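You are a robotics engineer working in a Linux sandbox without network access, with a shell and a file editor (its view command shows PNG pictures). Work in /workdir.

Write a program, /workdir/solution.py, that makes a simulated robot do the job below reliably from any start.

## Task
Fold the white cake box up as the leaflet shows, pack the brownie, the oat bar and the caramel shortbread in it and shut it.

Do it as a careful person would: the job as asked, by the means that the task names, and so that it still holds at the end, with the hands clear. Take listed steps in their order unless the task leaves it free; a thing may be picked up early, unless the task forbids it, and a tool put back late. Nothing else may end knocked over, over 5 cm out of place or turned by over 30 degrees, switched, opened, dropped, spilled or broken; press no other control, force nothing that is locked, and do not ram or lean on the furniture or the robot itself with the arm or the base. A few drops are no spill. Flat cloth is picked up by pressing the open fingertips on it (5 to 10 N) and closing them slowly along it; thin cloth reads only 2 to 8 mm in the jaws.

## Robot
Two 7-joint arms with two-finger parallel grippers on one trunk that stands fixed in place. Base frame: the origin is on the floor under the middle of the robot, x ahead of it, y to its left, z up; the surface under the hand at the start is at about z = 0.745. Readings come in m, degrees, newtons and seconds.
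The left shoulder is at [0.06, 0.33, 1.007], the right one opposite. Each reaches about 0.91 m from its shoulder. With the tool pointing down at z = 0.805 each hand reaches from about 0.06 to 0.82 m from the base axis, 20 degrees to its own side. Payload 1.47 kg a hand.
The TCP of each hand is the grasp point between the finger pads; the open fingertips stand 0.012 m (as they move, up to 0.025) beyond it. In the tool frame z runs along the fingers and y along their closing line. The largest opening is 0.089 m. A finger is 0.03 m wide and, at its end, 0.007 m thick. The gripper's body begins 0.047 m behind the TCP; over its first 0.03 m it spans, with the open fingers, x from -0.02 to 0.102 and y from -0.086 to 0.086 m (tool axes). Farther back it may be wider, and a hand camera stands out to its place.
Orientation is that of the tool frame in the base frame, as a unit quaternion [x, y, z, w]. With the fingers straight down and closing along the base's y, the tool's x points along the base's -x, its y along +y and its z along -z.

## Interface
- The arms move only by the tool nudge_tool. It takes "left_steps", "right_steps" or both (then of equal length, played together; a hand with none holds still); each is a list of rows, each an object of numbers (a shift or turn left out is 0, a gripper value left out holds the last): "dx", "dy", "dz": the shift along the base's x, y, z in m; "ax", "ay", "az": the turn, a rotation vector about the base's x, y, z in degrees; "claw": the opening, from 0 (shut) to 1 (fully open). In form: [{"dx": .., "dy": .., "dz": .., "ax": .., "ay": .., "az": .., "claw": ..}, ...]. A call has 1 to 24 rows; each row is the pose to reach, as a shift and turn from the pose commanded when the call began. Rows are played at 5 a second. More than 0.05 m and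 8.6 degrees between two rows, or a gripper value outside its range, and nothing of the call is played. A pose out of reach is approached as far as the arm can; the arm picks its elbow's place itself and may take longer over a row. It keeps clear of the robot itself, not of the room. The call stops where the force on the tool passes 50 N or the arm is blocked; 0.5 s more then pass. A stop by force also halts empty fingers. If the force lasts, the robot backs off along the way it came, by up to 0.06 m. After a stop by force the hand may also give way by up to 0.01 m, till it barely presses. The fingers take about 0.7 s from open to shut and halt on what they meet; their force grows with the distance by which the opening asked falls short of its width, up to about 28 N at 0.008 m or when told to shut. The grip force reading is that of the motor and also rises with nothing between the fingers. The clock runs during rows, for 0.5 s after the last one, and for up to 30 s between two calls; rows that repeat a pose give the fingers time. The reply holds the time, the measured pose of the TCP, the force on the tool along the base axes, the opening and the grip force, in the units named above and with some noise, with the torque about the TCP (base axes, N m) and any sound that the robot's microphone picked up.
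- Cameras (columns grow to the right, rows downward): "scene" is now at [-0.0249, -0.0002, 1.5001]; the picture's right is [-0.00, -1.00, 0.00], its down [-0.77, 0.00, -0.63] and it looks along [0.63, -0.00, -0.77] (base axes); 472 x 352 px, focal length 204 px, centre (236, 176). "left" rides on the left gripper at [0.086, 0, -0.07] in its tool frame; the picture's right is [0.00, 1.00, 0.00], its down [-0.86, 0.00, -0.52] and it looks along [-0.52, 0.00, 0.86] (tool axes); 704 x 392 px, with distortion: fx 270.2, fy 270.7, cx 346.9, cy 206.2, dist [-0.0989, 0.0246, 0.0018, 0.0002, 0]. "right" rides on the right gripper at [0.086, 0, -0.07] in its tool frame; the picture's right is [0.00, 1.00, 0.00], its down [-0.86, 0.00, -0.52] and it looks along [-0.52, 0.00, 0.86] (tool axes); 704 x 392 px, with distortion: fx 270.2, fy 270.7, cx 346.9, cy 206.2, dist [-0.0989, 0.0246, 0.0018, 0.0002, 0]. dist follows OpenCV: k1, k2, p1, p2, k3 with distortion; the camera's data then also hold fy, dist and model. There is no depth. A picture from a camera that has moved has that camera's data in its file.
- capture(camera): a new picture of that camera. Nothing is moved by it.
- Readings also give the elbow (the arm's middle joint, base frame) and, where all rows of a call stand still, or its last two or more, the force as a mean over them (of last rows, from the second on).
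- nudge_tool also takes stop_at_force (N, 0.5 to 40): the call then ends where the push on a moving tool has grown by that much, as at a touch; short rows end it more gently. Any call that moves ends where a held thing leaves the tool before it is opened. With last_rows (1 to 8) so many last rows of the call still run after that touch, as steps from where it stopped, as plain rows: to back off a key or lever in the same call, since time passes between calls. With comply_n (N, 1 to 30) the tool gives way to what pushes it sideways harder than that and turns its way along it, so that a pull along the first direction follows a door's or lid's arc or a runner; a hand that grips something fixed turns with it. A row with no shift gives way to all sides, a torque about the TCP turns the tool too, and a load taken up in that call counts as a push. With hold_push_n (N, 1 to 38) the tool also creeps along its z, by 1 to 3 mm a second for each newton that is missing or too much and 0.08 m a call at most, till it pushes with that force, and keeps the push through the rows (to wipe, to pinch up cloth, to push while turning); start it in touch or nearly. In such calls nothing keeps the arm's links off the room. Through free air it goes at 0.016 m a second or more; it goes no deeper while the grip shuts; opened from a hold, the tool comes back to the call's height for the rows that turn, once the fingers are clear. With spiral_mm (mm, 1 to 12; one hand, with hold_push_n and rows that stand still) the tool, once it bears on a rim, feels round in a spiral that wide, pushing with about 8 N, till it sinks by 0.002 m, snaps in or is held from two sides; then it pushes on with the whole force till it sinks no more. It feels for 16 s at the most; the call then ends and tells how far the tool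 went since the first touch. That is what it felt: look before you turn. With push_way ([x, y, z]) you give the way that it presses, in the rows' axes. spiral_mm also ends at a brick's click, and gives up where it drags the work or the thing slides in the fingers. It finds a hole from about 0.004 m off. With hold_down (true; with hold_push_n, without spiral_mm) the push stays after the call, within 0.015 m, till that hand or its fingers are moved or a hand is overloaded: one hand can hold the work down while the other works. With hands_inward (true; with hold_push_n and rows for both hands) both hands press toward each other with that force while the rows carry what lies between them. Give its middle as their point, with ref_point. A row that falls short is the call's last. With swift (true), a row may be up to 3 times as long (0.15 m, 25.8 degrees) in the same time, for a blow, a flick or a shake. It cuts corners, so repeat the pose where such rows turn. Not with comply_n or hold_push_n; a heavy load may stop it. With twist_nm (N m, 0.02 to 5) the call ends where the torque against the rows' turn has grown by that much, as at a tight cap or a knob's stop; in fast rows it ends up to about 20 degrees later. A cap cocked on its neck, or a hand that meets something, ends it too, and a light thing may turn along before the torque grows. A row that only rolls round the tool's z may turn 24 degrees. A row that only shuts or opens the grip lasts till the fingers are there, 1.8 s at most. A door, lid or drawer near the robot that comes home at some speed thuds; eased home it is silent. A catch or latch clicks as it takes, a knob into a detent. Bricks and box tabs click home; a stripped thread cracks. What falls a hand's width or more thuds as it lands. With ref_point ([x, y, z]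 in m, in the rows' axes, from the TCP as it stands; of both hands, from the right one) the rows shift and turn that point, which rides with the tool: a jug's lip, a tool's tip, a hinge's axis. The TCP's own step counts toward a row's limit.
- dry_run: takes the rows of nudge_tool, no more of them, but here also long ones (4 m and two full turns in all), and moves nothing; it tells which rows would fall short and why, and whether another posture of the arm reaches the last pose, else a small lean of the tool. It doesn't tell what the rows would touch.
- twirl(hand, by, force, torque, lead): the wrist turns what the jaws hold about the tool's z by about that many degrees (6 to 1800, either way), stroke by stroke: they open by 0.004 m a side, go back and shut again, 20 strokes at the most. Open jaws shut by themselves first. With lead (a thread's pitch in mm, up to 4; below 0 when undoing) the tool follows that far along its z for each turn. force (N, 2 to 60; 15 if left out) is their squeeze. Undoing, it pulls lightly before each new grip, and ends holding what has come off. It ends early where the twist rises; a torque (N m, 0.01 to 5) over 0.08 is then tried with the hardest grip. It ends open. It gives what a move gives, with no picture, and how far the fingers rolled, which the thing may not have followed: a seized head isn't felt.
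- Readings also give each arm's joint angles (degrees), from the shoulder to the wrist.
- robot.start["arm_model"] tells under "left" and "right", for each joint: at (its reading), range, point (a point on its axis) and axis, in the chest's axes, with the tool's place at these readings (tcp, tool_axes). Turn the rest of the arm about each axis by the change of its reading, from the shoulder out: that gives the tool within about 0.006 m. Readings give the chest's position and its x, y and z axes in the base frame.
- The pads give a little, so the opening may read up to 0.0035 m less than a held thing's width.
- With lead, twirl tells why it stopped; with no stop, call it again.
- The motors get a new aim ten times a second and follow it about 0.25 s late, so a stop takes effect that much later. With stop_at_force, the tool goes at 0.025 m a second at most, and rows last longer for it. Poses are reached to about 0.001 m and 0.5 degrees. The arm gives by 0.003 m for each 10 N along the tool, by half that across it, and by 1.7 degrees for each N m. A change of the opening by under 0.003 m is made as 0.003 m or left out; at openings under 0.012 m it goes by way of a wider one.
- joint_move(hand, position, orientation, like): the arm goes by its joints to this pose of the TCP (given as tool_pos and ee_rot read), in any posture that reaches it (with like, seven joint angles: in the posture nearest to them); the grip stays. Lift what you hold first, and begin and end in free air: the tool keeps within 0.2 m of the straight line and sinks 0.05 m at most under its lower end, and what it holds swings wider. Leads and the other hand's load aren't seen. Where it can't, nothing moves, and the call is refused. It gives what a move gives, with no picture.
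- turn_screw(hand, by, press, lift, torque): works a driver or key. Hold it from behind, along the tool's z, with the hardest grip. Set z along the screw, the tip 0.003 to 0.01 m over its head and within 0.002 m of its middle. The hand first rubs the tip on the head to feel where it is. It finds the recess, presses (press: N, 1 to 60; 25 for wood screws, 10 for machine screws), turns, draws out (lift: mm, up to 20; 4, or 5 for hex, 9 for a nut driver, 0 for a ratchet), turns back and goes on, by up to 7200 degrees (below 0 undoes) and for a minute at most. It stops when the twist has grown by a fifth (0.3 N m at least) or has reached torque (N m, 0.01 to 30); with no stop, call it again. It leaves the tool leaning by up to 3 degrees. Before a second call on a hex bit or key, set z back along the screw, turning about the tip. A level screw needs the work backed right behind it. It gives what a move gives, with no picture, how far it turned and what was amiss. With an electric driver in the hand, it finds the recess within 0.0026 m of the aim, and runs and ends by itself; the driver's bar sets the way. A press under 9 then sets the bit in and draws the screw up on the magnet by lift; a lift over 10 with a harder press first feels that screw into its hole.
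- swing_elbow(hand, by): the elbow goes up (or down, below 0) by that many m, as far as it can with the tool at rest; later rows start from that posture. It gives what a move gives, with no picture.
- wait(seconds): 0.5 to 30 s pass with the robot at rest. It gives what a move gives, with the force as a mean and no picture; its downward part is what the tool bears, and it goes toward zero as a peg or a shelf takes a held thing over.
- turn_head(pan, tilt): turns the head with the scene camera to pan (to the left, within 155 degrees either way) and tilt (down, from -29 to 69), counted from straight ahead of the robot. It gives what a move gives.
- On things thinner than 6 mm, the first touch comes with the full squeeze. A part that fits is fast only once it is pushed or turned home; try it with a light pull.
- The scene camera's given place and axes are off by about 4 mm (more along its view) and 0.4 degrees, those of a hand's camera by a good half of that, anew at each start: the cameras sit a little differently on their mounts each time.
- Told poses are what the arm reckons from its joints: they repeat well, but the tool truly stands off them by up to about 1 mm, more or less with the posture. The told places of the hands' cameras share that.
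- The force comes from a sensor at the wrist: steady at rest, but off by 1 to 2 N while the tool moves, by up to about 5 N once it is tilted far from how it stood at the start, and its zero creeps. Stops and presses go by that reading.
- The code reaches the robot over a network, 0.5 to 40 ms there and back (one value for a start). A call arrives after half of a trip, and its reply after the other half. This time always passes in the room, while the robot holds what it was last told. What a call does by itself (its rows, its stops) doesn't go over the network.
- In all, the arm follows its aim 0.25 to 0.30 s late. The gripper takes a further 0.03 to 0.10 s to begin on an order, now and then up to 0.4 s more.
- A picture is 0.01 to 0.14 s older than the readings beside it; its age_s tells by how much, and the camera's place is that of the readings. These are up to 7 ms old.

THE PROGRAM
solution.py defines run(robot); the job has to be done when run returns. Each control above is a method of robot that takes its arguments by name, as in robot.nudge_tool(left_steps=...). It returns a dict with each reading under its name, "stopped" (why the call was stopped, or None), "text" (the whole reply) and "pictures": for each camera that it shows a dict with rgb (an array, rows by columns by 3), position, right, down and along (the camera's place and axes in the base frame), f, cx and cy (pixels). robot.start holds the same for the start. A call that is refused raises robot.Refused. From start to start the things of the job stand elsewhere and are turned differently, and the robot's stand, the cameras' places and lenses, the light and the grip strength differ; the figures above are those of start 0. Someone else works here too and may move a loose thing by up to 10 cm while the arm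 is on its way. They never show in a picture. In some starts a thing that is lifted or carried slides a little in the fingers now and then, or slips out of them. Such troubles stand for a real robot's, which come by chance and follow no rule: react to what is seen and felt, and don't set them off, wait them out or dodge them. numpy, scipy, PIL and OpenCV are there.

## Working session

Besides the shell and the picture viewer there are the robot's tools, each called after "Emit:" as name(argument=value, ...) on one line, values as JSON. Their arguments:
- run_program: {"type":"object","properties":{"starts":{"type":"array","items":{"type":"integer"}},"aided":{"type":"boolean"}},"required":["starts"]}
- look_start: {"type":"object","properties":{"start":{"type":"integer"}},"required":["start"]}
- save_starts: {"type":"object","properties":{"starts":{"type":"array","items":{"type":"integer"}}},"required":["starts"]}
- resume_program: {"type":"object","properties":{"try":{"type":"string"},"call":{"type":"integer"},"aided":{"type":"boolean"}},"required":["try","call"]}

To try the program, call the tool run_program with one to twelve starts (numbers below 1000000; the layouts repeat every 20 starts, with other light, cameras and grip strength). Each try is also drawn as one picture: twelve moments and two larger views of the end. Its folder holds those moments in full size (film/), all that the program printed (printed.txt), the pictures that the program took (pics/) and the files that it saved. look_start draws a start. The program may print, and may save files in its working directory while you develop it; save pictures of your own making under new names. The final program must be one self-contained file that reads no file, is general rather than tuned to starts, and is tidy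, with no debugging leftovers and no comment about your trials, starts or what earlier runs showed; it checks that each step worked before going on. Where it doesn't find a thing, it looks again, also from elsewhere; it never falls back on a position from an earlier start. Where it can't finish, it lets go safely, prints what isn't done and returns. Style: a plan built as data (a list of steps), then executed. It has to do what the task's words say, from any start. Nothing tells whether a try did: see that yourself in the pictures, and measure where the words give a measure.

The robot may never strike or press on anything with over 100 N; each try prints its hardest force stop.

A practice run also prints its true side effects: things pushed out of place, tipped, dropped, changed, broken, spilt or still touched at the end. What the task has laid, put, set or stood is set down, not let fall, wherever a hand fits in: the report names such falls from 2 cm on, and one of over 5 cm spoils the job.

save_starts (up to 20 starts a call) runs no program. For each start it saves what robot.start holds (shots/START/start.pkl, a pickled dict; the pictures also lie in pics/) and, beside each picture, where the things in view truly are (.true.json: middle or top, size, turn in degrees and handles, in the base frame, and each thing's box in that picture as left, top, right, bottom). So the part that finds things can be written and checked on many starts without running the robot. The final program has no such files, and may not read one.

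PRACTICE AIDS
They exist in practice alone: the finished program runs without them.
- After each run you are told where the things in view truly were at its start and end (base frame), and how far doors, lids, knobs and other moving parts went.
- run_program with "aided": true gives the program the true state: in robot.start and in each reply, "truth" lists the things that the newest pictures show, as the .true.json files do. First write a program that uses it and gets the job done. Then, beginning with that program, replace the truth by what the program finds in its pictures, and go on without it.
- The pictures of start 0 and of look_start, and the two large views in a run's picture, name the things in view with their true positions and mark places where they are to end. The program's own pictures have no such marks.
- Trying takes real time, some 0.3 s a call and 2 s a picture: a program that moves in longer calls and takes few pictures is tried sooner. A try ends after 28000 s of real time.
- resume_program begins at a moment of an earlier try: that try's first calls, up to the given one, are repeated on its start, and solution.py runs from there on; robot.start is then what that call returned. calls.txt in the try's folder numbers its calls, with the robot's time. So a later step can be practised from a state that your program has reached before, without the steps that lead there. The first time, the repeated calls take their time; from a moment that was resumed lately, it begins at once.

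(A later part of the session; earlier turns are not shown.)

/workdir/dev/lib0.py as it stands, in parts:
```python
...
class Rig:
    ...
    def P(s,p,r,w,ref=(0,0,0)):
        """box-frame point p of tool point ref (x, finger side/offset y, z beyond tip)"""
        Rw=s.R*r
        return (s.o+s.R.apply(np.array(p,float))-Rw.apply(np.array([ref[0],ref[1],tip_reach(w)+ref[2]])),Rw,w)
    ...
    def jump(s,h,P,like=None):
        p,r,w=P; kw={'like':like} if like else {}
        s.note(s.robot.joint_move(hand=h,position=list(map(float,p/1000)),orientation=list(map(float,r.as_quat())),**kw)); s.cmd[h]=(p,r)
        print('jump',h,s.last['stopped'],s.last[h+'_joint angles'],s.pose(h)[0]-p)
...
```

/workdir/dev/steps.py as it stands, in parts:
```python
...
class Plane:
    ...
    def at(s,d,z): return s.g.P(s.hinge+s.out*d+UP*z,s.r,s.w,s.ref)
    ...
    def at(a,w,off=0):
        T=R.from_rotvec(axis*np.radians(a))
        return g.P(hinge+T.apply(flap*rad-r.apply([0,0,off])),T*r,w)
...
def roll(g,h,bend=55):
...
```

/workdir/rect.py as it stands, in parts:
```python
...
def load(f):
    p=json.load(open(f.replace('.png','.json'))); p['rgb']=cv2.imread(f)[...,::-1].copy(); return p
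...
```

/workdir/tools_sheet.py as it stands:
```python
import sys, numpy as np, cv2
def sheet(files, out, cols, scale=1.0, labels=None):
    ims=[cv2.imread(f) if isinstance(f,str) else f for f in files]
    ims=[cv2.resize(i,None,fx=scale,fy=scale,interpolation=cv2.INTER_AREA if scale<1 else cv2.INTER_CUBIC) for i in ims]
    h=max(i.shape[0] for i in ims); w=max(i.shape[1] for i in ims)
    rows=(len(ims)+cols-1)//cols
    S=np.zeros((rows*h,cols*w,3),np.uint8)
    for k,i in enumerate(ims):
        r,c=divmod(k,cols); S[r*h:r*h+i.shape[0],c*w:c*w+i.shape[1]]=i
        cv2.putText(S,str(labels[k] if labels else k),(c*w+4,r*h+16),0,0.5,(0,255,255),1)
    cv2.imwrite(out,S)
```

View /workdir/view/a.png

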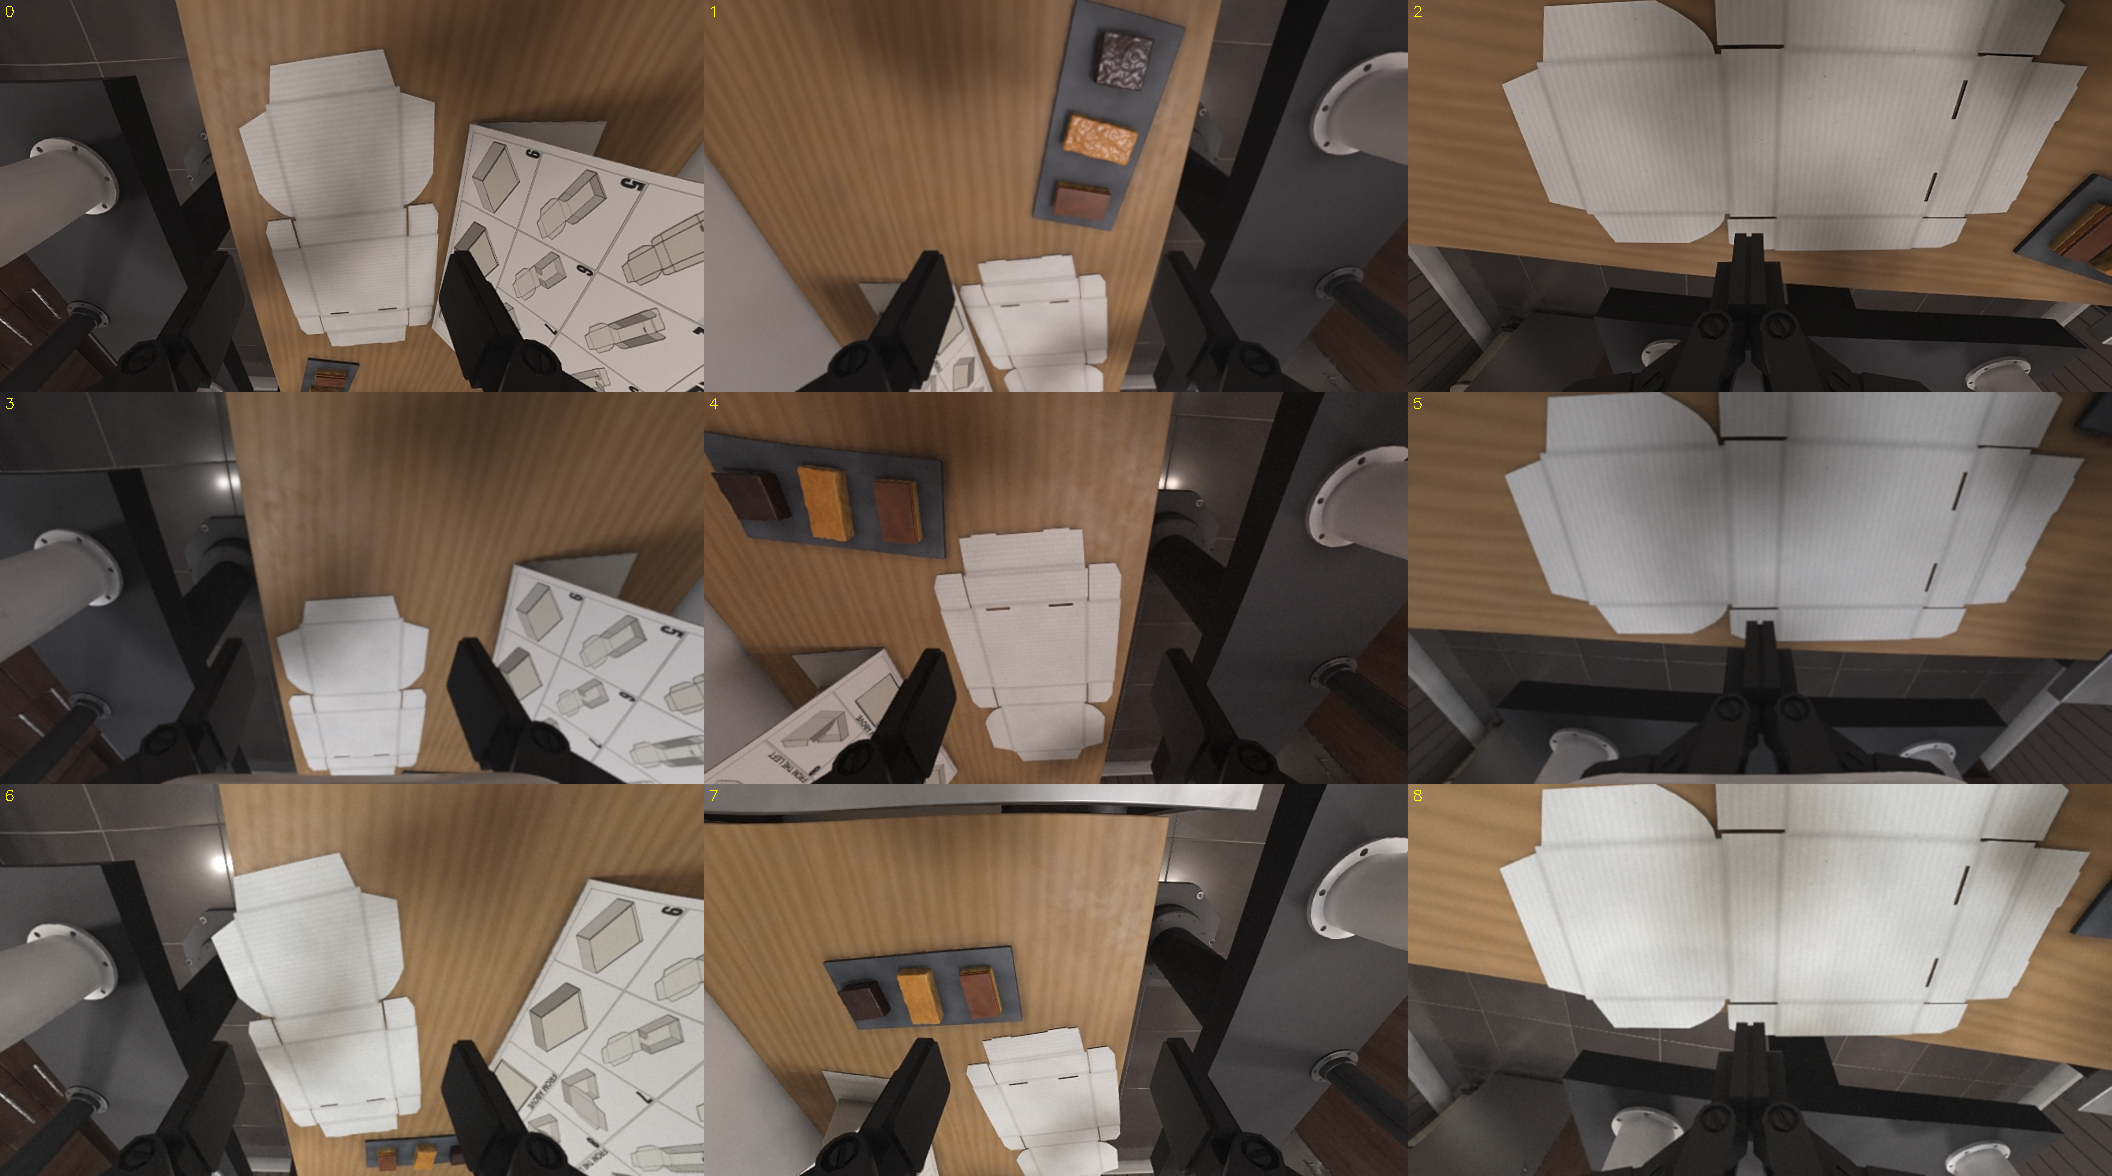

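```bash
mkdir -p /workdir/src && cd /workdir/src && cat > a_head.py <<'EOF'
"""Fold the white cake box as its leaflet shows, pack three cakes in it and shut it.

Lengths are in mm and angles in degrees. Most places are given in the box frame: its origin is on
the table under the middle of the base, Y runs from the front wall to the lid (to the robot's left)
and X across the box, away from the robot.
"""
import re
from collections import namedtuple

import cv2
import numpy as np
from scipy.spatial.transform import Rotation

TABLE = 745.0
UP = np.array([0.0, 0.0, 1.0])
HANDS = ("left", "right")


class Trouble(Exception):
    """A step went wrong in a way that the program cannot mend."""


def cs(angle):
    return np.array([np.cos(np.radians(angle)), np.sin(np.radians(angle))])


def unit(v):
    return v / np.linalg.norm(v, axis=-1, keepdims=True)


def turn(axis, angle):
    axis = np.eye(3)["xyz".index(axis)] if isinstance(axis, str) else axis
    return Rotation.from_rotvec(np.radians(angle) * axis)


def aim(along, camera):
    """Tool orientation with the fingers along one direction and the camera toward another."""
    z = unit(np.array(along, float))
    x = unit(camera - z * (z @ camera))
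    return Rotation.from_matrix(np.column_stack([x, np.cross(z, x), z]))


def down(azimuth):
    return aim(-UP, np.r_[cs(azimuth), 0])


def place(points, x, y, yaw):
    """Base coordinates of points given in a frame that lies on the table at x, y, yaw."""
    c, s = cs(yaw)
    return np.asarray(points, float) @ np.array([[c, s, 0], [-s, c, 0], [0, 0, 1]]) + [x, y, TABLE]


EOF
cat > b_model.py <<'EOF'
# ---------------------------------------------------------------- the box

CARD = 3.0
Panel = namedtuple("Panel", "parent hinge out outline")


def strip(y0, half0, y1, half1):
    return [(-half0, y0), (half0, y0), (half1, y1), (-half1, y1)]


def blank():
    """The panels as they lie flat: what each hangs on, its crease, its way outward, its outline."""
    panels = {
        "base": Panel(None, (0, 0), (0, 1), strip(-91.5, 86.5, 91.6, 86.5)),
        "front wall": Panel("base", (0, -91.5), (0, -1), strip(-91.5, 87.5, -142.7, 87.5)),
        "wall top": Panel("front wall", (0, -142.7), (0, -1), strip(-142.7, 84.5, -149.3, 84.5)),
        "inner wall": Panel("wall top", (0, -149.3), (0, -1), strip(-149.3, 84.5, -200, 81.5)),
        "back wall": Panel("base", (0, 91.6), (0, 1), strip(91.6, 87.5, 142.6, 87.5)),
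        "lid": Panel("back wall", (0, 142.6), (0, 1), strip(142.6, 81.7, 316.5, 81.7)),
        "tuck": Panel("lid", (0, 316.5), (0, 1), strip(316.5, 78, 361, 66)),
    }
    side = [(86.5, -88.2), (138, -88.2), (138, 88.2), (86.5, 88.2)]
    ear = [(90, 88.2), (136.5, 88.2), (136.5, 128), (126, 148.5), (90, 148.5)]
    wing = [(81.7, 150), (91, 152), (101, 160), (110, 169), (119, 183), (126, 198), (126, 295.5), (81.7, 311)]
    for sx, name in ((-1, "near"), (1, "far")):
        panels[name + " side"] = Panel("base", (sx * 86.5, 0), (sx, 0), np.multiply(side, (sx, 1)))
        panels[name + " wing"] = Panel("lid", (sx * 81.7, 0), (sx, 0), np.multiply(wing, (sx, 1)))
        for sy, end in ((-1, " front ear"), (1, " back ear")):
            panels[name + end] = Panel(name + " side", (0, sy * 88.2), (0, sy), np.multiply(ear, (sx, sy)))
    return {name: p._replace(outline=np.array(p.outline, float)) for name, p in panels.items()}


PANELS = blank()
POSE = ("x", "y", "yaw")


def outward(outline):
    """Outward normals of a convex outline's edges."""
    normals = unit((np.roll(outline, -1, 0) - outline)[:, ::-1] * [1, -1])
    return normals * np.sign(((outline - outline.mean(0)) * normals).sum(1, keepdims=True))


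def on_crease(point):
    return any(p.parent and abs((point - p.hinge) @ p.out) < 0.1
               and np.all(np.abs(point - np.clip(point, p.outline.min(0), p.outline.max(0))) < 2)
               for p in PANELS.values())


def rim(spacing=5.0):
    """Points along all panel edges: panel number, flat place, outward normal, whether cut."""
    rows = []
    for number, panel in enumerate(PANELS.values()):
        for a, b, normal in zip(panel.outline, np.roll(panel.outline, -1, 0), outward(panel.outline)):
            count = int(np.linalg.norm(b - a) / spacing)
            for point in (a + (b - a) * (i + 1) / (count + 1) for i in range(count)):
                rows.append((number, *point, *normal, not on_crease(point)))
    rows = np.array(rows)
    return rows[:, 0].astype(int), rows[:, 1:3], rows[:, 3:5], rows[:, 5] > 0


RIM_PANEL, RIM_POINT, RIM_NORMAL, RIM_CUT = rim()


def panel_frames(box):
    """For each panel the 4 x 4 matrix that takes its flat place (z = 0 in mid card) to the base frame."""
    frames = {None: np.eye(4)}
    frames[None][:3, :3] = turn("z", box["yaw"]).as_matrix()
    frames[None][:3, 3] = box["x"], box["y"], TABLE + CARD / 2
    for name, panel in PANELS.items():
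        fold, hinge = np.eye(4), np.r_[panel.hinge, 0]
        fold[:3, :3] = turn(np.array([panel.out[1], -panel.out[0], 0.0]), box.get(name, 0)).as_matrix()
        fold[:3, 3] = hinge - fold[:3, :3] @ hinge
        frames[name] = frames[panel.parent] @ fold
    return np.array([frames[name] for name in PANELS])


def first_hit(frames, eye, points):
    """How far along the way from the eye to each point (1 at the point) a card face is met first."""
    nearest = np.full(len(points), np.inf)
    for frame, panel in zip(frames, PANELS.values()):
        start, ways = (eye - frame[:3, 3]) @ frame[:3, :3], (points - eye) @ frame[:3, :3]
        t = (np.sign(start[2]) * CARD / 2 - start[2]) / (ways[:, 2] + 1e-9)
        normals = outward(panel.outline)
        inside = ((start[:2] + t[:, None] * ways[:, :2]) @ normals.T <= (panel.outline * normals).sum(1)).all(1)
        nearest = np.where(inside & (t > 0), np.minimum(nearest, t), nearest)
    return nearest


EOF
cat > c_vision.py <<'EOF'
# ---------------------------------------------------------------- pictures

class View:
    """One picture with its camera's geometry and the balls that cover the hands in it."""

    def __init__(self, name, picture, balls):
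        self.name, self.balls = name, balls
        self.rgb = picture["rgb"].astype(np.float32)
        self.blue = cv2.GaussianBlur(self.rgb[..., 2], (0, 0), 0.7)
        self.told_eye = np.array(picture["position"]) * 1000
        self.told_axes = np.array([picture[k] for k in ("right", "down", "along")])
        self.focal = np.array([picture["f"], picture.get("fy", picture["f"])])
        self.centre = np.array([picture["cx"], picture["cy"]]) - 0.5
        self.dist = picture.get("dist", np.zeros(5))
        self.mount(np.zeros(6))

    def mount(self, error):
        """Allow for the camera's shift and turn on its mount, given in its own axes."""
        self.eye = self.told_eye + error[:3] @ self.told_axes
        self.axes = Rotation.from_rotvec(np.radians(error[3:])).as_matrix() @ self.told_axes

    def pixels(self, points):
        local = (points - self.eye) @ self.axes.T
        depth = np.maximum(local[..., 2], 1e-3)
        x, y = np.clip(local[..., 0] / depth, -2, 2), np.clip(local[..., 1] / depth, -2, 2)
        k1, k2, p1, p2, k3 = self.dist
        r2 = x * x + y * y
        gain = 1 + r2 * (k1 + r2 * (k2 + r2 * k3))
        bent = [x * gain + 2 * p1 * x * y + p2 * (r2 + 2 * x * x), y * gain + p1 * (r2 + 2 * y * y) + 2 * p2 * x * y]
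        return np.stack(bent, -1) * self.focal + self.centre

    def shows(self, points, margin=4):
        """Which points lie in the picture and are not behind a hand."""
        pixels = self.pixels(points)
        seen = ((pixels > margin) & (pixels < np.array(self.blue.shape[::-1]) - 1 - margin)).all(-1)
        ways = points - self.eye
        lengths = (ways * ways).sum(-1)
        for centre, radius in self.balls:
            to = centre - self.eye
            t = np.clip(ways @ to / lengths, 0, 1)
            seen &= to @ to - 2 * t * (ways @ to) + t * t * lengths > radius ** 2
        return seen

    def sample(self, image, pixels):
        """Image values at a grid of pixel positions."""
        return cv2.remap(image, pixels.astype(np.float32), None, cv2.INTER_LINEAR, borderMode=cv2.BORDER_REPLICATE)

    def whiteness(self):
        """About 1 on white card, about 0 on wood and on dark things."""
        rgb = cv2.GaussianBlur(self.rgb, (0, 0), 1.5)
        pale = (rgb[..., 2] / (rgb[..., 0] + 5) - 0.55) / 0.15
        bright = (rgb[..., 2] / np.percentile(rgb[..., 2], 98) - 0.35) / 0.2
        return np.clip(np.minimum(pale, bright), 0, 1)


def rim_points(frames, index, face):
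    own = frames[RIM_PANEL[index]]
    flat = np.column_stack([RIM_POINT[index], face * CARD / 2, np.ones(len(index))])
    return np.einsum("nij,nj->ni", own, flat)[:, :3]


class Edges:
    """The box's edges that a view should show: steps from white to darker, and brown cut edges on white."""

    def __init__(self, view, box):
        frames, every = panel_frames(box), np.arange(len(RIM_PANEL))
        own = frames[RIM_PANEL]
        toward = unit(view.eye - rim_points(frames, every, np.zeros(len(every))))
        facing = (toward * own[:, :3, 2]).sum(1)
        face = np.sign(facing)
        points, backs = rim_points(frames, every, face), rim_points(frames, every, -face)
        out = np.einsum("nij,nj->ni", own[:, :3, :2], RIM_NORMAL)
        pixels = view.pixels(points)
        normal = unit((view.pixels(points + np.cross(own[:, :3, 2], out)) - pixels)[:, ::-1] * [1, -1] + 1e-9)
        scale = ((view.pixels(points + out) - pixels) * normal).sum(1)
        normal *= np.sign(scale)[:, None]
        stripe = ((view.pixels(backs) - pixels) * normal).sum(1)
        pixel = 1 / np.maximum(np.abs(scale), 0.05)[:, None]
        clear = first_hit(frames, view.eye, points - out * 0.3) > 0.995
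        clear &= first_hit(frames, view.eye, points - out * 2 * pixel) > 0.995
        beyond = np.where(stripe[:, None] > 0, backs, points) + out * pixel * 2.5
        behind = first_hit(frames, view.eye, beyond)
        on_white = np.isfinite(behind)
        keep = clear & view.shows(points) & view.shows(beyond) & (np.abs(facing) > 0.12)
        keep &= np.where(on_white, RIM_CUT & (stripe > 1) & (behind > 0.995), RIM_CUT | (stripe < 0.5))
        self.view, self.index, self.face = view, every[keep], face[keep]
        self.pixels, self.normal = pixels[keep], normal[keep]
        self.stripe = np.where(on_white, stripe, 0)[keep]

    def strength(self, shifts):
        """How strongly the picture shows each edge at these shifts along its normal."""
        if not len(self.index):
            return np.zeros((0, len(shifts)))

        def blue(at):
            return self.view.sample(self.view.blue, self.pixels[:, None] + self.normal[:, None] * at[..., None])

        widen = np.where(self.stripe > 0, np.maximum(2 - self.stripe, 0) / 2, 0)[:, None]
        near, far = shifts - widen, shifts + self.stripe[:, None] + widen
        fall, rise = blue(near - 1) - blue(near + 1), blue(far + 1) - blue(far - 1)
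        return np.where(self.stripe[:, None] > 0, np.minimum(fall + rise, 3 * np.minimum(fall, rise)), fall) / (
            blue(near - 2) + 25)

    def offsets(self, reach):
        """The shift at which each edge is found within reach, and how sure that is (0 to 1)."""
        shifts = np.arange(-reach, reach + 0.1, 0.25)
        strength = self.strength(shifts)
        best = (np.minimum(strength, 0.3) + 0.3 * strength) * (1 - 0.4 * (shifts / reach) ** 2)
        best[:, 1:-1] *= (strength[:, 1:-1] >= strength[:, :-2]) & (strength[:, 1:-1] >= strength[:, 2:])
        peak = best[:, 1:-1].argmax(1) + 1
        rows = np.arange(len(peak))
        return shifts[peak], np.clip((strength[rows, peak] - 0.06) / 0.12, 0, 1) * (best[rows, peak] > 0)

    def support(self, reach=1.5):
        return np.clip((self.strength(np.arange(-reach, reach + 0.1, 0.5)).max(1, initial=0) - 0.06) / 0.12, 0, 1)


def adjust(views, box, free, mounts=None, reaches=(10, 7, 5, 3, 2.5, 2.5)):
    """Fit the free entries of box to the views' edges; with mounts, fit the cameras' mounts too."""
    cameras = sorted({v.name for v in views}) if mounts is not None else []
    start = np.r_[[box[k] for k in free], np.zeros(6 * len(cameras))]
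    spread = np.r_[[20.0] * len(free), [0.6, 0.6, 0.6, 0.06, 0.06, 0.06] * len(cameras)]

    def apply(values):
        for i, name in enumerate(cameras):
            mounts[name] = values[len(free) + 6 * i:][:6]
            for view in views:
                if view.name == name:
                    view.mount(mounts[name])
        return {**box, **dict(zip(free, values))}

    values = np.concatenate([start[:len(free)]] + [mounts[name] for name in cameras])
    for reach in reaches:
        state = apply(values)
        edges = [Edges(view, state) for view in views]
        offset, sure = np.concatenate([e.offsets(reach) for e in edges], axis=1)

        def along_normals(at):
            frames = panel_frames(apply(at))
            return np.concatenate([((e.view.pixels(rim_points(frames, e.index, e.face)) - e.pixels) * e.normal).sum(1)
                                   for e in edges])

        slopes = np.column_stack([along_normals(values + 0.01 * d) / 0.01 for d in np.eye(len(values))])
        step = np.zeros(len(values))
        for width in (reach, reach / 2, reach / 4, reach / 4):
            weighted = slopes.T * sure / (1 + ((offset - slopes @ step) / width) ** 2) ** 2
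            step = np.linalg.solve(weighted @ slopes + np.diag(spread ** -2),
                                   weighted @ offset + (start - values) / spread ** 2)
        values = values + step
    return apply(values)


def agreement(views, box, panels=PANELS, reach=1.5):
    """Of these panels' edge points in view: how many the pictures bear out, and how many there are."""
    numbers = [list(PANELS).index(name) for name in panels]
    edges = [Edges(view, box) for view in views]
    support = np.concatenate([e.support(reach)[np.isin(RIM_PANEL[e.index], numbers)] for e in edges])
    return support.sum(), len(support)


def search(views, box, shift, swing, step=12.0):
    """The rough poses, best first, within shift and swing of box that put it on white and a margin off it."""
    moves = np.arange(-shift, shift + 1, step)
    grid = np.stack(np.meshgrid(moves, moves, [0]), -1).reshape(-1, 1, 3)
    yaws = np.arange(-swing, swing + 1, step / 2.5)
    scores = np.zeros((len(yaws), len(grid)))
    frames, middle = panel_frames(box), np.array([box["x"], box["y"], 0])
    for view in views:
        index = np.arange(0, len(RIM_PANEL), 8)
        points = rim_points(frames, index, np.zeros(len(index)))
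        out = np.einsum("nij,nj->ni", frames[RIM_PANEL[index], :3, :2], RIM_NORMAL[index]) * step
        outline = ~np.isfinite(first_hit(frames, view.eye, points + out))
        white = view.whiteness()
        for row, yaw in zip(scores, yaws):
            inner, outer = (turn("z", yaw).apply(p[outline] - middle) + middle + grid for p in (points - out, points + out))
            contrast = view.sample(white, view.pixels(inner)) - view.sample(white, view.pixels(outer))
            pixels = view.pixels(outer)
            row += (contrast * ((pixels > 0) & (pixels < white.shape[::-1])).all(-1)).sum(1)
    best = np.argsort(-scores.max(1))[:3]
    return [{**box, "x": box["x"] + dx, "y": box["y"] + dy, "yaw": box["yaw"] + yaws[i]}
            for i in best for dx, dy, _ in [grid[scores[i].argmax(), 0]]]


EOF
cd .. && cat > vt.py <<'EOF'
import pickle,glob,time,sys,os
import numpy as np,cv2
np.set_printoptions(precision=2,suppress=True,linewidth=200)
for f in sorted(glob.glob('/workdir/src/[a-d]*.py')): exec(compile(open(f).read(),f,'exec'))
from tools_sheet import sheet
def tip_reach(w): return 55.0*np.sin(np.arccos((w/2-9.0)/55.0))-29.9
def balls(last,cam):
    out=[]
    for h in HANDS:
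        p=np.array(last[h+'_tool_pos'])*1000; r=Rotation.from_quat(last[h+'_ee_rot']); w=last[h+'_gripper_width']*1000; t=tip_reach(w)
        B=[((x,s*(w/2+y),t-z),rad) for s in(-1,1) for x,y,z,rad in((-8,3,6,11),(8,3,6,11),(0,6,22,19),(0,12,42,22),(0,20,62,24))]
        if cam!=h: B+=[((0,0,-90),55),((0,0,-150),50),((0,0,-210),50),((86,0,-65),28),((60,0,-110),25)]
        out+=[(p+r.apply(c),rad) for c,rad in B]
    return out
def mkviews(d,cams=None): return [View(c,p,balls(d['last'],c)) for c,p in d['pics'].items() if cams is None or c in cams]
def draw(v,box,scale=1):
    im=cv2.resize(np.clip(v.rgb[...,::-1]*1.2,0,255).astype(np.uint8),None,fx=scale,fy=scale,interpolation=cv2.INTER_CUBIC); e=Edges(v,box)
    for p,s,st in zip(e.pixels,e.support(),e.stripe):
        cv2.circle(im,tuple(np.round(((p+.5)*scale-.5)*16).astype(int)),16,((255,0,0) if st else (0,255,0)) if s>.5 else (0,0,255),-1,cv2.LINE_AA,4)
    return im
def truth_pose(T):
    b=T['white cake box']; P={'left side':(-86.5,0),'right side':(86.5,0),'front wall':(0,-91.5),'back wall':(0,91.5)}
    A=[(0,0)];B=[b['centre'][:2]]
    for n,p in P.items():
        if n in T: A.append(p);B.append(T[n]['pivot'][:2])
    if 'lid' in T and 'back wall' in T and abs(T['back wall']['now'])<1 and abs(T['lid']['now'])<1: A+= [(0,229.4),(0,142.6)]; B+=[T['lid']['centre'][:2],T['lid']['pivot'][:2]]
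    A=np.array(A,float);B=np.array(B)*1000;a=A-A.mean(0);b=B-B.mean(0)
    yaw=np.degrees(np.arctan2((a[:,0]*b[:,1]-a[:,1]*b[:,0]).sum(),(a*b).sum()))
    o=B.mean(0)-turn('z',yaw).apply(np.r_[A.mean(0),0])[:2]
    return np.r_[o,yaw]
EOF
cat > t1.py <<'EOF'
from vt import *
out={}
for s in (0,3,5,7,8,10,12,13,14,17,19,6):
    D=pickle.load(open(f'runs/052_start{s}/data.pkl','rb')); tp=truth_pose({**D[1]['truth'],**D[2]['truth']})
    t=time.time(); V=mkviews(D[1])
    c=search(V,dict(x=500,y=120,yaw=0),290,70,14); t1=time.time()-t
    c=[adjust(V,b,POSE) for b in c]; ag=[agreement(V,b) for b in c]; b=c[int(np.argmax([a[0] for a in ag]))]
    e0=np.array([b[k] for k in POSE])-tp
    V+=mkviews(D[0])+mkviews(D[2]); M={k:np.zeros(6) for k in('left','right','scene')}
    b=adjust(V,b,POSE,M); a=agreement(V,b)
    print(s,e0,np.array([b[k] for k in POSE])-tp,round(a[0]/a[1],2),M['left'],M['right'],round(t1,1),round(time.time()-t,1))
    out[s]=(V,b)
pickle.dump({s:(b,{v.name:None for v in V}) for s,(V,b) in out.items()},open('/tmp/x.pkl','wb'))
V,b=out[12]; sheet([draw(v,b) for v in V],'view/a.png',3)
# mean residual per rim point
acc={}
for V,b in out.values():
    for v in V:
        if v.name=='scene': continue
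        e=Edges(v,b); o,sure=e.offsets(2.5); fr=panel_frames(b); P=rim_points(fr,e.index,e.face)
        sc=((v.pixels(P+np.einsum('nij,nj->ni',fr[RIM_PANEL[e.index],:3,:2],RIM_NORMAL[e.index]))-e.pixels)*e.normal).sum(1)
        for i,oo,ss,k,st in zip(e.index,o,sure,sc,e.stripe):
            if ss>.8 and k>.6 and not st: acc.setdefault(i,[]).append(oo/k)
names=list(PANELS); last=None
for i in sorted(acc):
    key=(RIM_PANEL[i],tuple(RIM_NORMAL[i].round(2)))
    if key!=last: print(f'\n{names[key[0]]} {RIM_POINT[i].round()} n={RIM_NORMAL[i]}:',end=''); last=key
    print(f' {np.median(acc[i]):.1f}',end='')
EOF
python3 t1.py
```

```text
0 [-1.91 -3.06  0.13] [ 0.29 -1.28  0.06] 0.93 [ 0.09 -1.87  5.45 -0.14 -0.02  0.  ] [-0.38  0.81 -0.94 -0.02  0.09 -0.14] 0.6 1.5
3 [ 0.14 -0.76 -0.07] [ 0.31 -0.42 -0.12] 0.93 [-0.09  1.22  0.17 -0.1  -0.   -0.03] [ 0.17 -1.13 -2.55 -0.12  0.05  0.05] 0.6 1.4
5 [-2.13  0.77 -0.29] [-0.95 -0.38  0.14] 0.93 [-1.95  1.81 -2.9   0.05  0.11  0.16] [-1.54  1.35  2.42 -0.02  0.09  0.11] 0.6 1.5
7 [-2.59 -3.28 -0.18] [-0.97 -1.82  0.02] 0.91 [ 0.35 -1.03  2.48  0.02 -0.02 -0.05] [ 0.25 -1.22  0.11 -0.13  0.02  0.1 ] 0.6 1.5
8 [-0.29 -1.3  -0.16] [ 0.72 -0.75 -0.12] 0.94 [ 0.77  0.71 -2.5  -0.08 -0.1  -0.06] [-0.69  0.28 -1.6   0.06  0.05 -0.16] 0.5 1.4
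10 [ 1.41 -0.2  -0.06] [ 1.57 -1.83 -0.07] 0.96 [-0.93  2.12 -2.92 -0.08 -0.01 -0.01] [-0.01 -0.81 -2.35 -0.02  0.02 -0.17] 0.6 1.4
12 [-2.08 -1.71  0.18] [-0.44 -0.04  0.09] 0.94 [ 1.63  0.24 -1.45 -0.1  -0.07 -0.05] [-0.57  0.81 -0.24 -0.07  0.07  0.06] 0.6 1.4
13 [-0.46 -2.51  0.4 ] [-0.09  0.26 -0.04] 0.93 [ 1.52 -1.47  0.52 -0.18 -0.1  -0.2 ] [ 0.58  0.29  1.23 -0.03 -0.04 -0.11] 0.5 1.5
14 [ 1.01 -2.43  0.92] [-0.7 -0.9  0.2] 0.93 [ 1.28 -1.5   1.56 -0.1  -0.14 -0.06] [ 1.28 -0.61 -1.54 -0.03 -0.06  0.3 ] 0.5 1.4
17 [-1.29 -3.57 -0.17] [-0.09 -1.27 -0.16] 0.92 [-0.15 -0.3  -2.63 -0.11 -0.11 -0.03] [ 0.36 -0.46  2.02 -0.04  0.15 -0.21] 0.5 1.4
19 [-4.06 -1.71 -0.29] [-1.09 -0.34  0.18] 0.93 [ 0.26  0.22  4.03 -0.05  0.04 -0.08] [-2.46 -0.16 -3.62  0.03  0.29 -0.12] 0.5 1.4
6 [-1.51  0.02 -0.45] [ 0.18 -0.17 -0.09] 0.94 [-0.41  0.46 -0.66  0.09 -0.03  0.12] [-1.56  0.92 -2.63  0.04  0.21  0.15] 0.5 1.4

front wall [ 88. -96.] n=[1. 0.]: 0.4 0.6 0.6 0.7 0.6 0.7 0.6 0.6 0.7 0.7
front wall [ -88. -133.] n=[-1.  0.]: 0.2 -0.2 0.0 0.2 0.5 0.0 0.2 0.2 0.2
wall top [  84. -146.] n=[1. 0.]: -0.4
wall top [ -84. -146.] n=[-1.  0.]: -0.3
inner wall [  84. -154.] n=[ 1.   -0.06]: -0.3 -0.4 -0.4 -0.4 -0.4 -0.4 -0.4 -0.4 -0.4 -0.5
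inner wall [  77. -200.] n=[-0. -1.]: -1.5 -1.6 -1.2 1.2 1.4 1.2 1.2 1.2 1.4 0.8 -1.6 -1.4 -1.3 -1.5 -1.3 -1.5 -1.6 -1.4 -1.4 -1.6 -1.4 -1.4 0.6 1.1 1.2 1.3 1.1 1.3 1.2 -1.3 -1.6 -1.5
inner wall [ -82. -195.] n=[-1.   -0.06]: -0.3 -0.4 -0.3 -0.3 -0.3 -0.3 -0.3 -0.3 -0.4 -0.3
back wall [88. 96.] n=[ 1. -0.]: -0.4 -0.5 -0.5 -0.4 -0.4 -0.4 -0.5 -0.4 -0.4 -0.4
back wall [ 83. 143.] n=[0. 1.]: 1.8 2.0
back wall [-88.  96.] n=[-1. -0.]: -1.2
lid [ 82. 148.] n=[ 1. -0.]: 1.2 1.8
lid [-82. 312.] n=[-1. -0.]: 1.7 1.1
tuck [ 77. 321.] n=[0.97 0.26]: 0.2 0.3 0.2 0.2 0.2 0.0 0.1 0.0 0.0
tuck [ 61. 361.] n=[0. 1.]: -0.3 -0.3 -0.3 -0.3 -0.3 -0.3 -0.3 -0.3 -0.3 -0.3 -0.3 0.0 0.0 -0.3 -0.3 0.0 -0.1 -0.3 -0.3 -0.3 -0.3 -0.3 -0.3 0.0 0.0 0.0
tuck [-67. 357.] n=[-0.97  0.26]: 0.0 0.0 0.0 0.0 0.0 0.3 0.0 0.0 0.0
near side [-138.  -83.] n=[-1.  0.]: 0.3 0.0 0.0 0.2 0.0 0.0 0.0 0.1 0.2 0.0 0.1 0.2 0.2 0.3 0.2 0.0 0.0 0.3 0.0 0.2 0.3 0.3 0.2 0.0 0.3 0.1 0.4 0.4 0.1 0.4 0.4 0.4 0.4 0.1 0.1
near wing [-86. 151.] n=[-0.21 -0.98]: 0.3
near wing [-94. 155.] n=[-0.62 -0.78]: 0.3 0.8
near wing [-104.  163.] n=[-0.71 -0.71]: 0.3 0.0
near wing [-112.  172.] n=[-0.84 -0.54]: -0.3 -0.4 -0.3
near wing [-121.  187.] n=[-0.91 -0.42]: -0.4 -0.4 -0.3
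near wing [-126.  203.] n=[-1.  0.]: -0.4 -0.3 -0.3 -0.1 0.0 0.0 -0.1 0.0 -0.4 0.0 -0.3 -0.3 -0.4 -0.4 -0.3 -0.2 0.0 -0.2 0.0
near wing [-122.  297.] n=[-0.33  0.94]: -0.8 -0.7 -0.4 -0.4 -0.3 0.0 0.4 0.3 0.4
near front ear [-136.  -93.] n=[-1. -0.]: -0.3 -0.3 -0.3 0.0 -0.3 -0.3 -0.3
near front ear [-134. -132.] n=[-0.89 -0.46]: -0.3 -0.3 -0.3 -0.3
near front ear [-122. -148.] n=[ 0. -1.]: -0.4 -0.4 -0.6 -0.8 -0.6 -0.4 -0.7
near front ear [ -90. -144.] n=[ 1. -0.]: -0.3 -0.3
near back ear [-136.   93.] n=[-1.  0.]: 0.0 0.0 -0.1 0.0 0.0 0.3 0.0
near back ear [-134.  132.] n=[-0.89  0.46]: -0.1 0.0 0.0 0.0
near back ear [-122.  148.] n=[-0.  1.]: -0.3 0.0 -0.4 -0.3 -0.3 -0.3 -0.3
near back ear [-90. 144.] n=[1. 0.]: -0.3 -0.2 0.0 0.2 0.5 -0.2 0.0 0.2 0.2 0.0 -0.2 0.0
far side [138. -44.] n=[ 1. -0.]: 0.0 0.0 0.0 0.4 0.4 0.4 0.4 0.0 0.4 0.2 0.4 0.0 0.4 0.6 0.4 0.4 0.4 0.0 0.2 0.4 0.4 0.4 0.2 0.2 0.4 0.4 0.0
far wing [ 86. 151.] n=[ 0.21 -0.98]: 0.0
far wing [ 94. 155.] n=[ 0.62 -0.78]: 0.6 0.8
far wing [104. 163.] n=[ 0.71 -0.71]: 0.3 0.0
far wing [112. 172.] n=[ 0.84 -0.54]: -0.4 -0.4 -0.4
far wing [121. 187.] n=[ 0.91 -0.42]: -0.6 -0.4 -0.4
far wing [126. 203.] n=[ 1. -0.]: -0.3 -0.3 -0.3 -0.3 -0.3 -0.7 -0.6 -0.3 -0.4 -0.1 -0.3 -0.3 -0.2 -0.3 -0.3 -0.3 -0.5 -0.3 0.0
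far wing [122. 297.] n=[0.33 0.94]: -1.3 -1.0 -0.9 -0.7 -0.2 0.0 0.0 0.2 0.4
far front ear [136. -93.] n=[1. 0.]: -0.4 0.0 0.0 0.0 0.0 0.0 0.4
far front ear [ 134. -132.] n=[ 0.89 -0.46]: -1.1 -1.3 -1.3 -0.9
far front ear [ 122. -148.] n=[-0. -1.]: -0.3 -0.2 -0.4 -0.4 -0.3 -0.3 -0.4
far front ear [  90. -144.] n=[-1.  0.]: 0.0 -0.2 -0.2 -0.3 -0.2 -0.4 -0.2 -0.3 -0.3 -0.4 -0.3 0.0
far back ear [136.  93.] n=[ 1. -0.]: -0.4 -0.4 0.0 -0.3 -0.4 -0.4 -0.4
far back ear [134. 132.] n=[0.89 0.46]: -0.4 -0.4 -0.4 -0.3
far back ear [122. 148.] n=[0. 1.]: -0.4 -0.4 -0.4 -0.3 -0.3 -0.4 -0.4
far back ear [ 90. 144.] n=[-1. -0.]: 0.0 0.0 0.0 0.0 0.0 0.0 0.0 0.0 -0.1 0.0 0.0 -0.2
```

View /workdir/view/a.png

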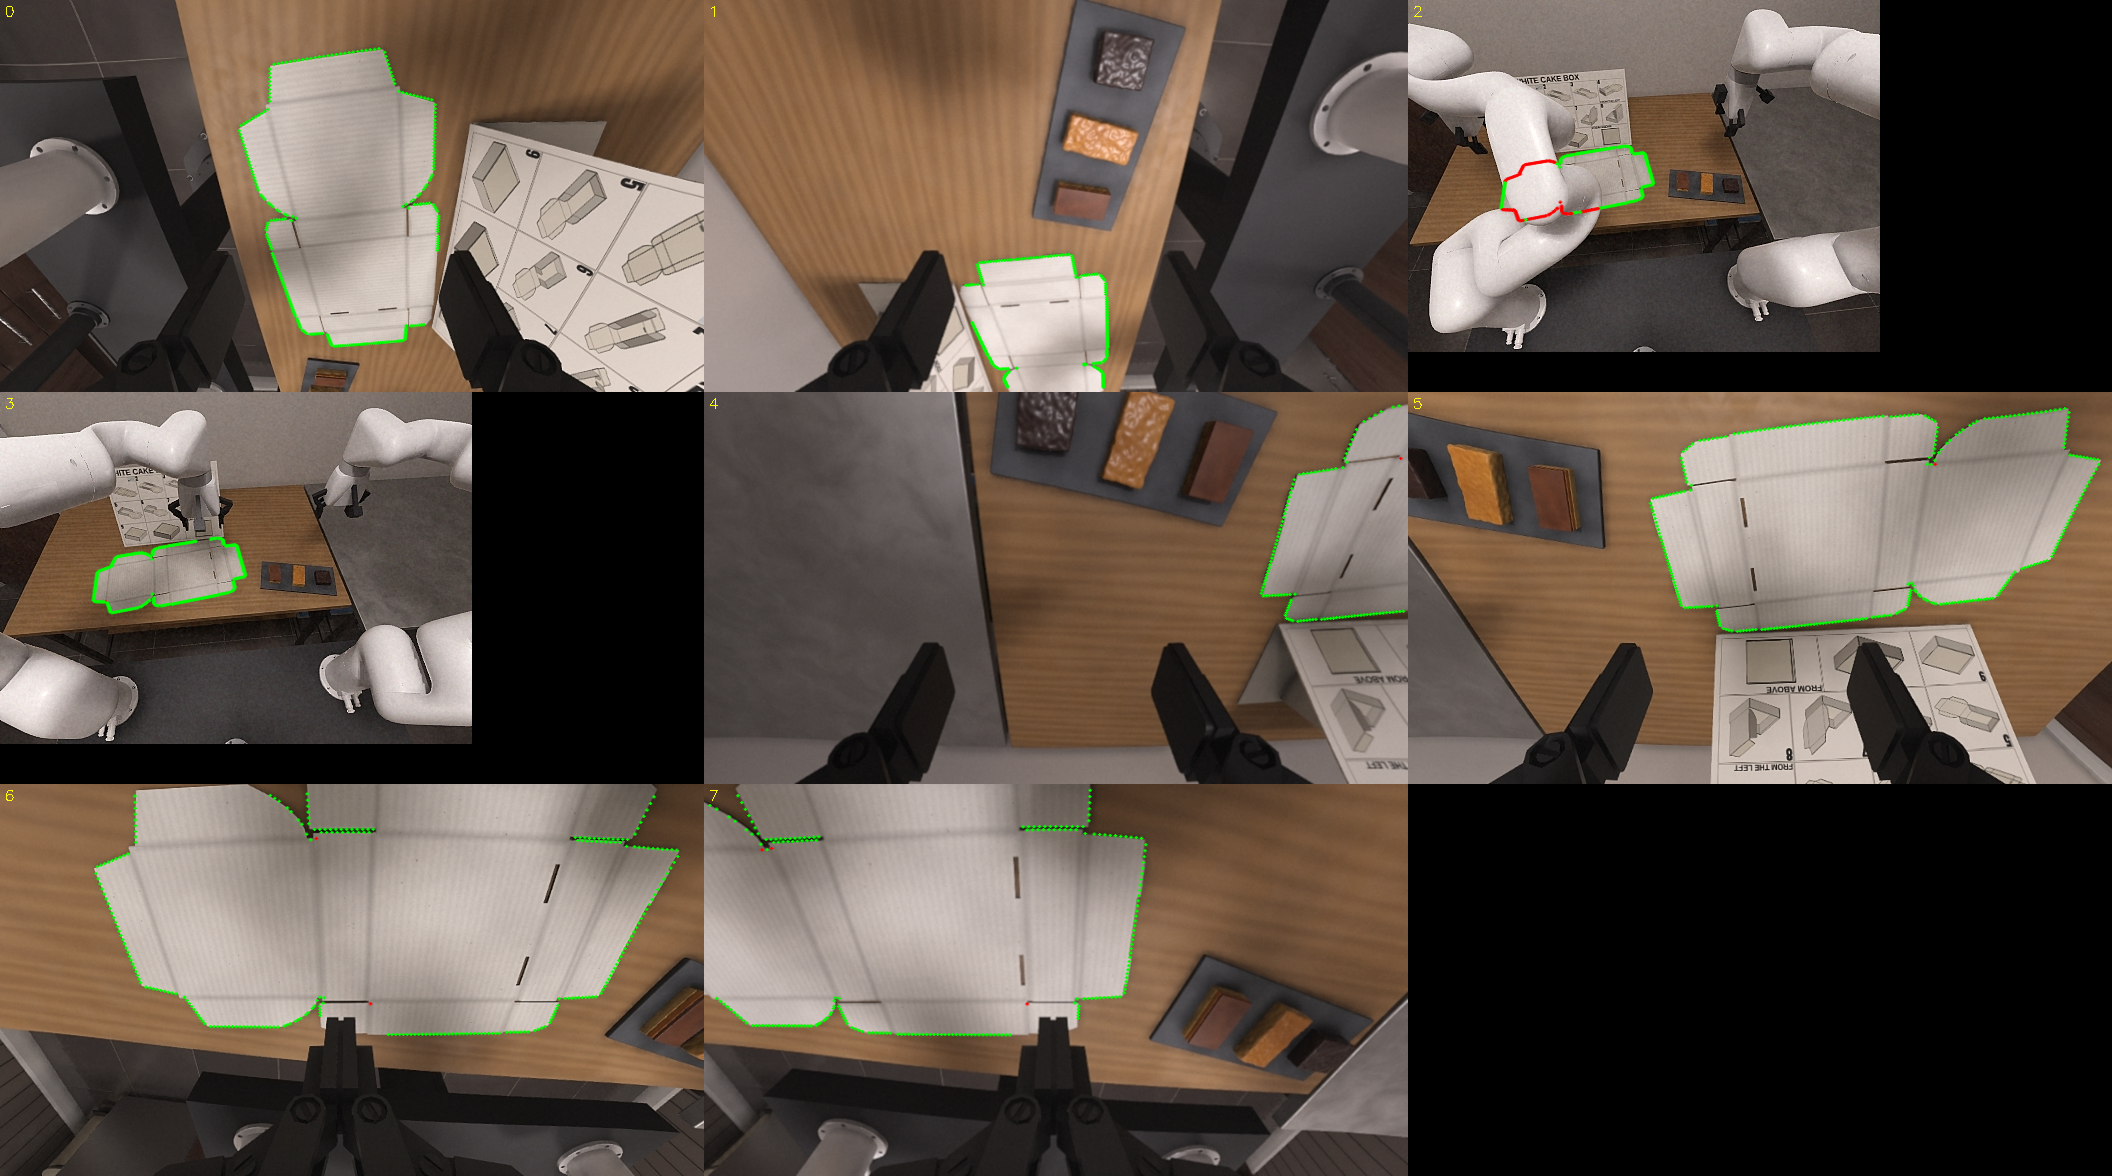

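```bash
cd /workdir && cat > t2.py <<'EOF'
from vt import *
acc={}
for f in glob.glob('runs/052_*/data.pkl'):
    D=pickle.load(open(f,'rb')); T={**D[0]['truth'],**D[1]['truth'],**D[2]['truth']}; x,y,yaw=truth_pose(T)
    c=np.array(T['white cake box']['centre'][:2])*1000
    for n,t in T.items():
        if 'pivot' in t: acc.setdefault(n,[]).append(np.r_[[turn('z',-yaw).apply(np.r_[np.array(t[k][:2])*1000-c,0])[:2] for k in('pivot','centre')]].ravel())
for n,v in sorted(acc.items()): print(n,len(v),np.mean(v,0))
EOF
python3 t2.py
```

```text
back wall 12 [ -0.03  91.55   0.03 117.04]
front wall 12 [   0.11  -91.64   -0.12 -117.28]
inner wall 12 [  -0.11 -149.43   -0.15 -174.56]
left back ear 12 [-112.78   88.23 -111.92  116.7 ]
left front ear 12 [-112.87  -88.11 -112.18 -117.49]
left lid wing 12 [ -82.01  229.32 -101.93  232.68]
left side 12 [ -86.49    0.04 -112.26   -0.06]
lid 12 [  0.08 142.47   0.01 229.24]
lid flap 12 [  0.2  315.64   0.23 336.79]
right back ear 12 [112.76  88.04 111.93 116.7 ]
right front ear 12 [ 112.63  -88.33  111.84 -117.47]
right lid wing 12 [ 82.07 229.25 102.01 232.5 ]
right side 11 [ 86.59  -0.11 112.14  -0.02]
wall top 12 [  -0.15 -142.67   -0.08 -146.1 ]
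```

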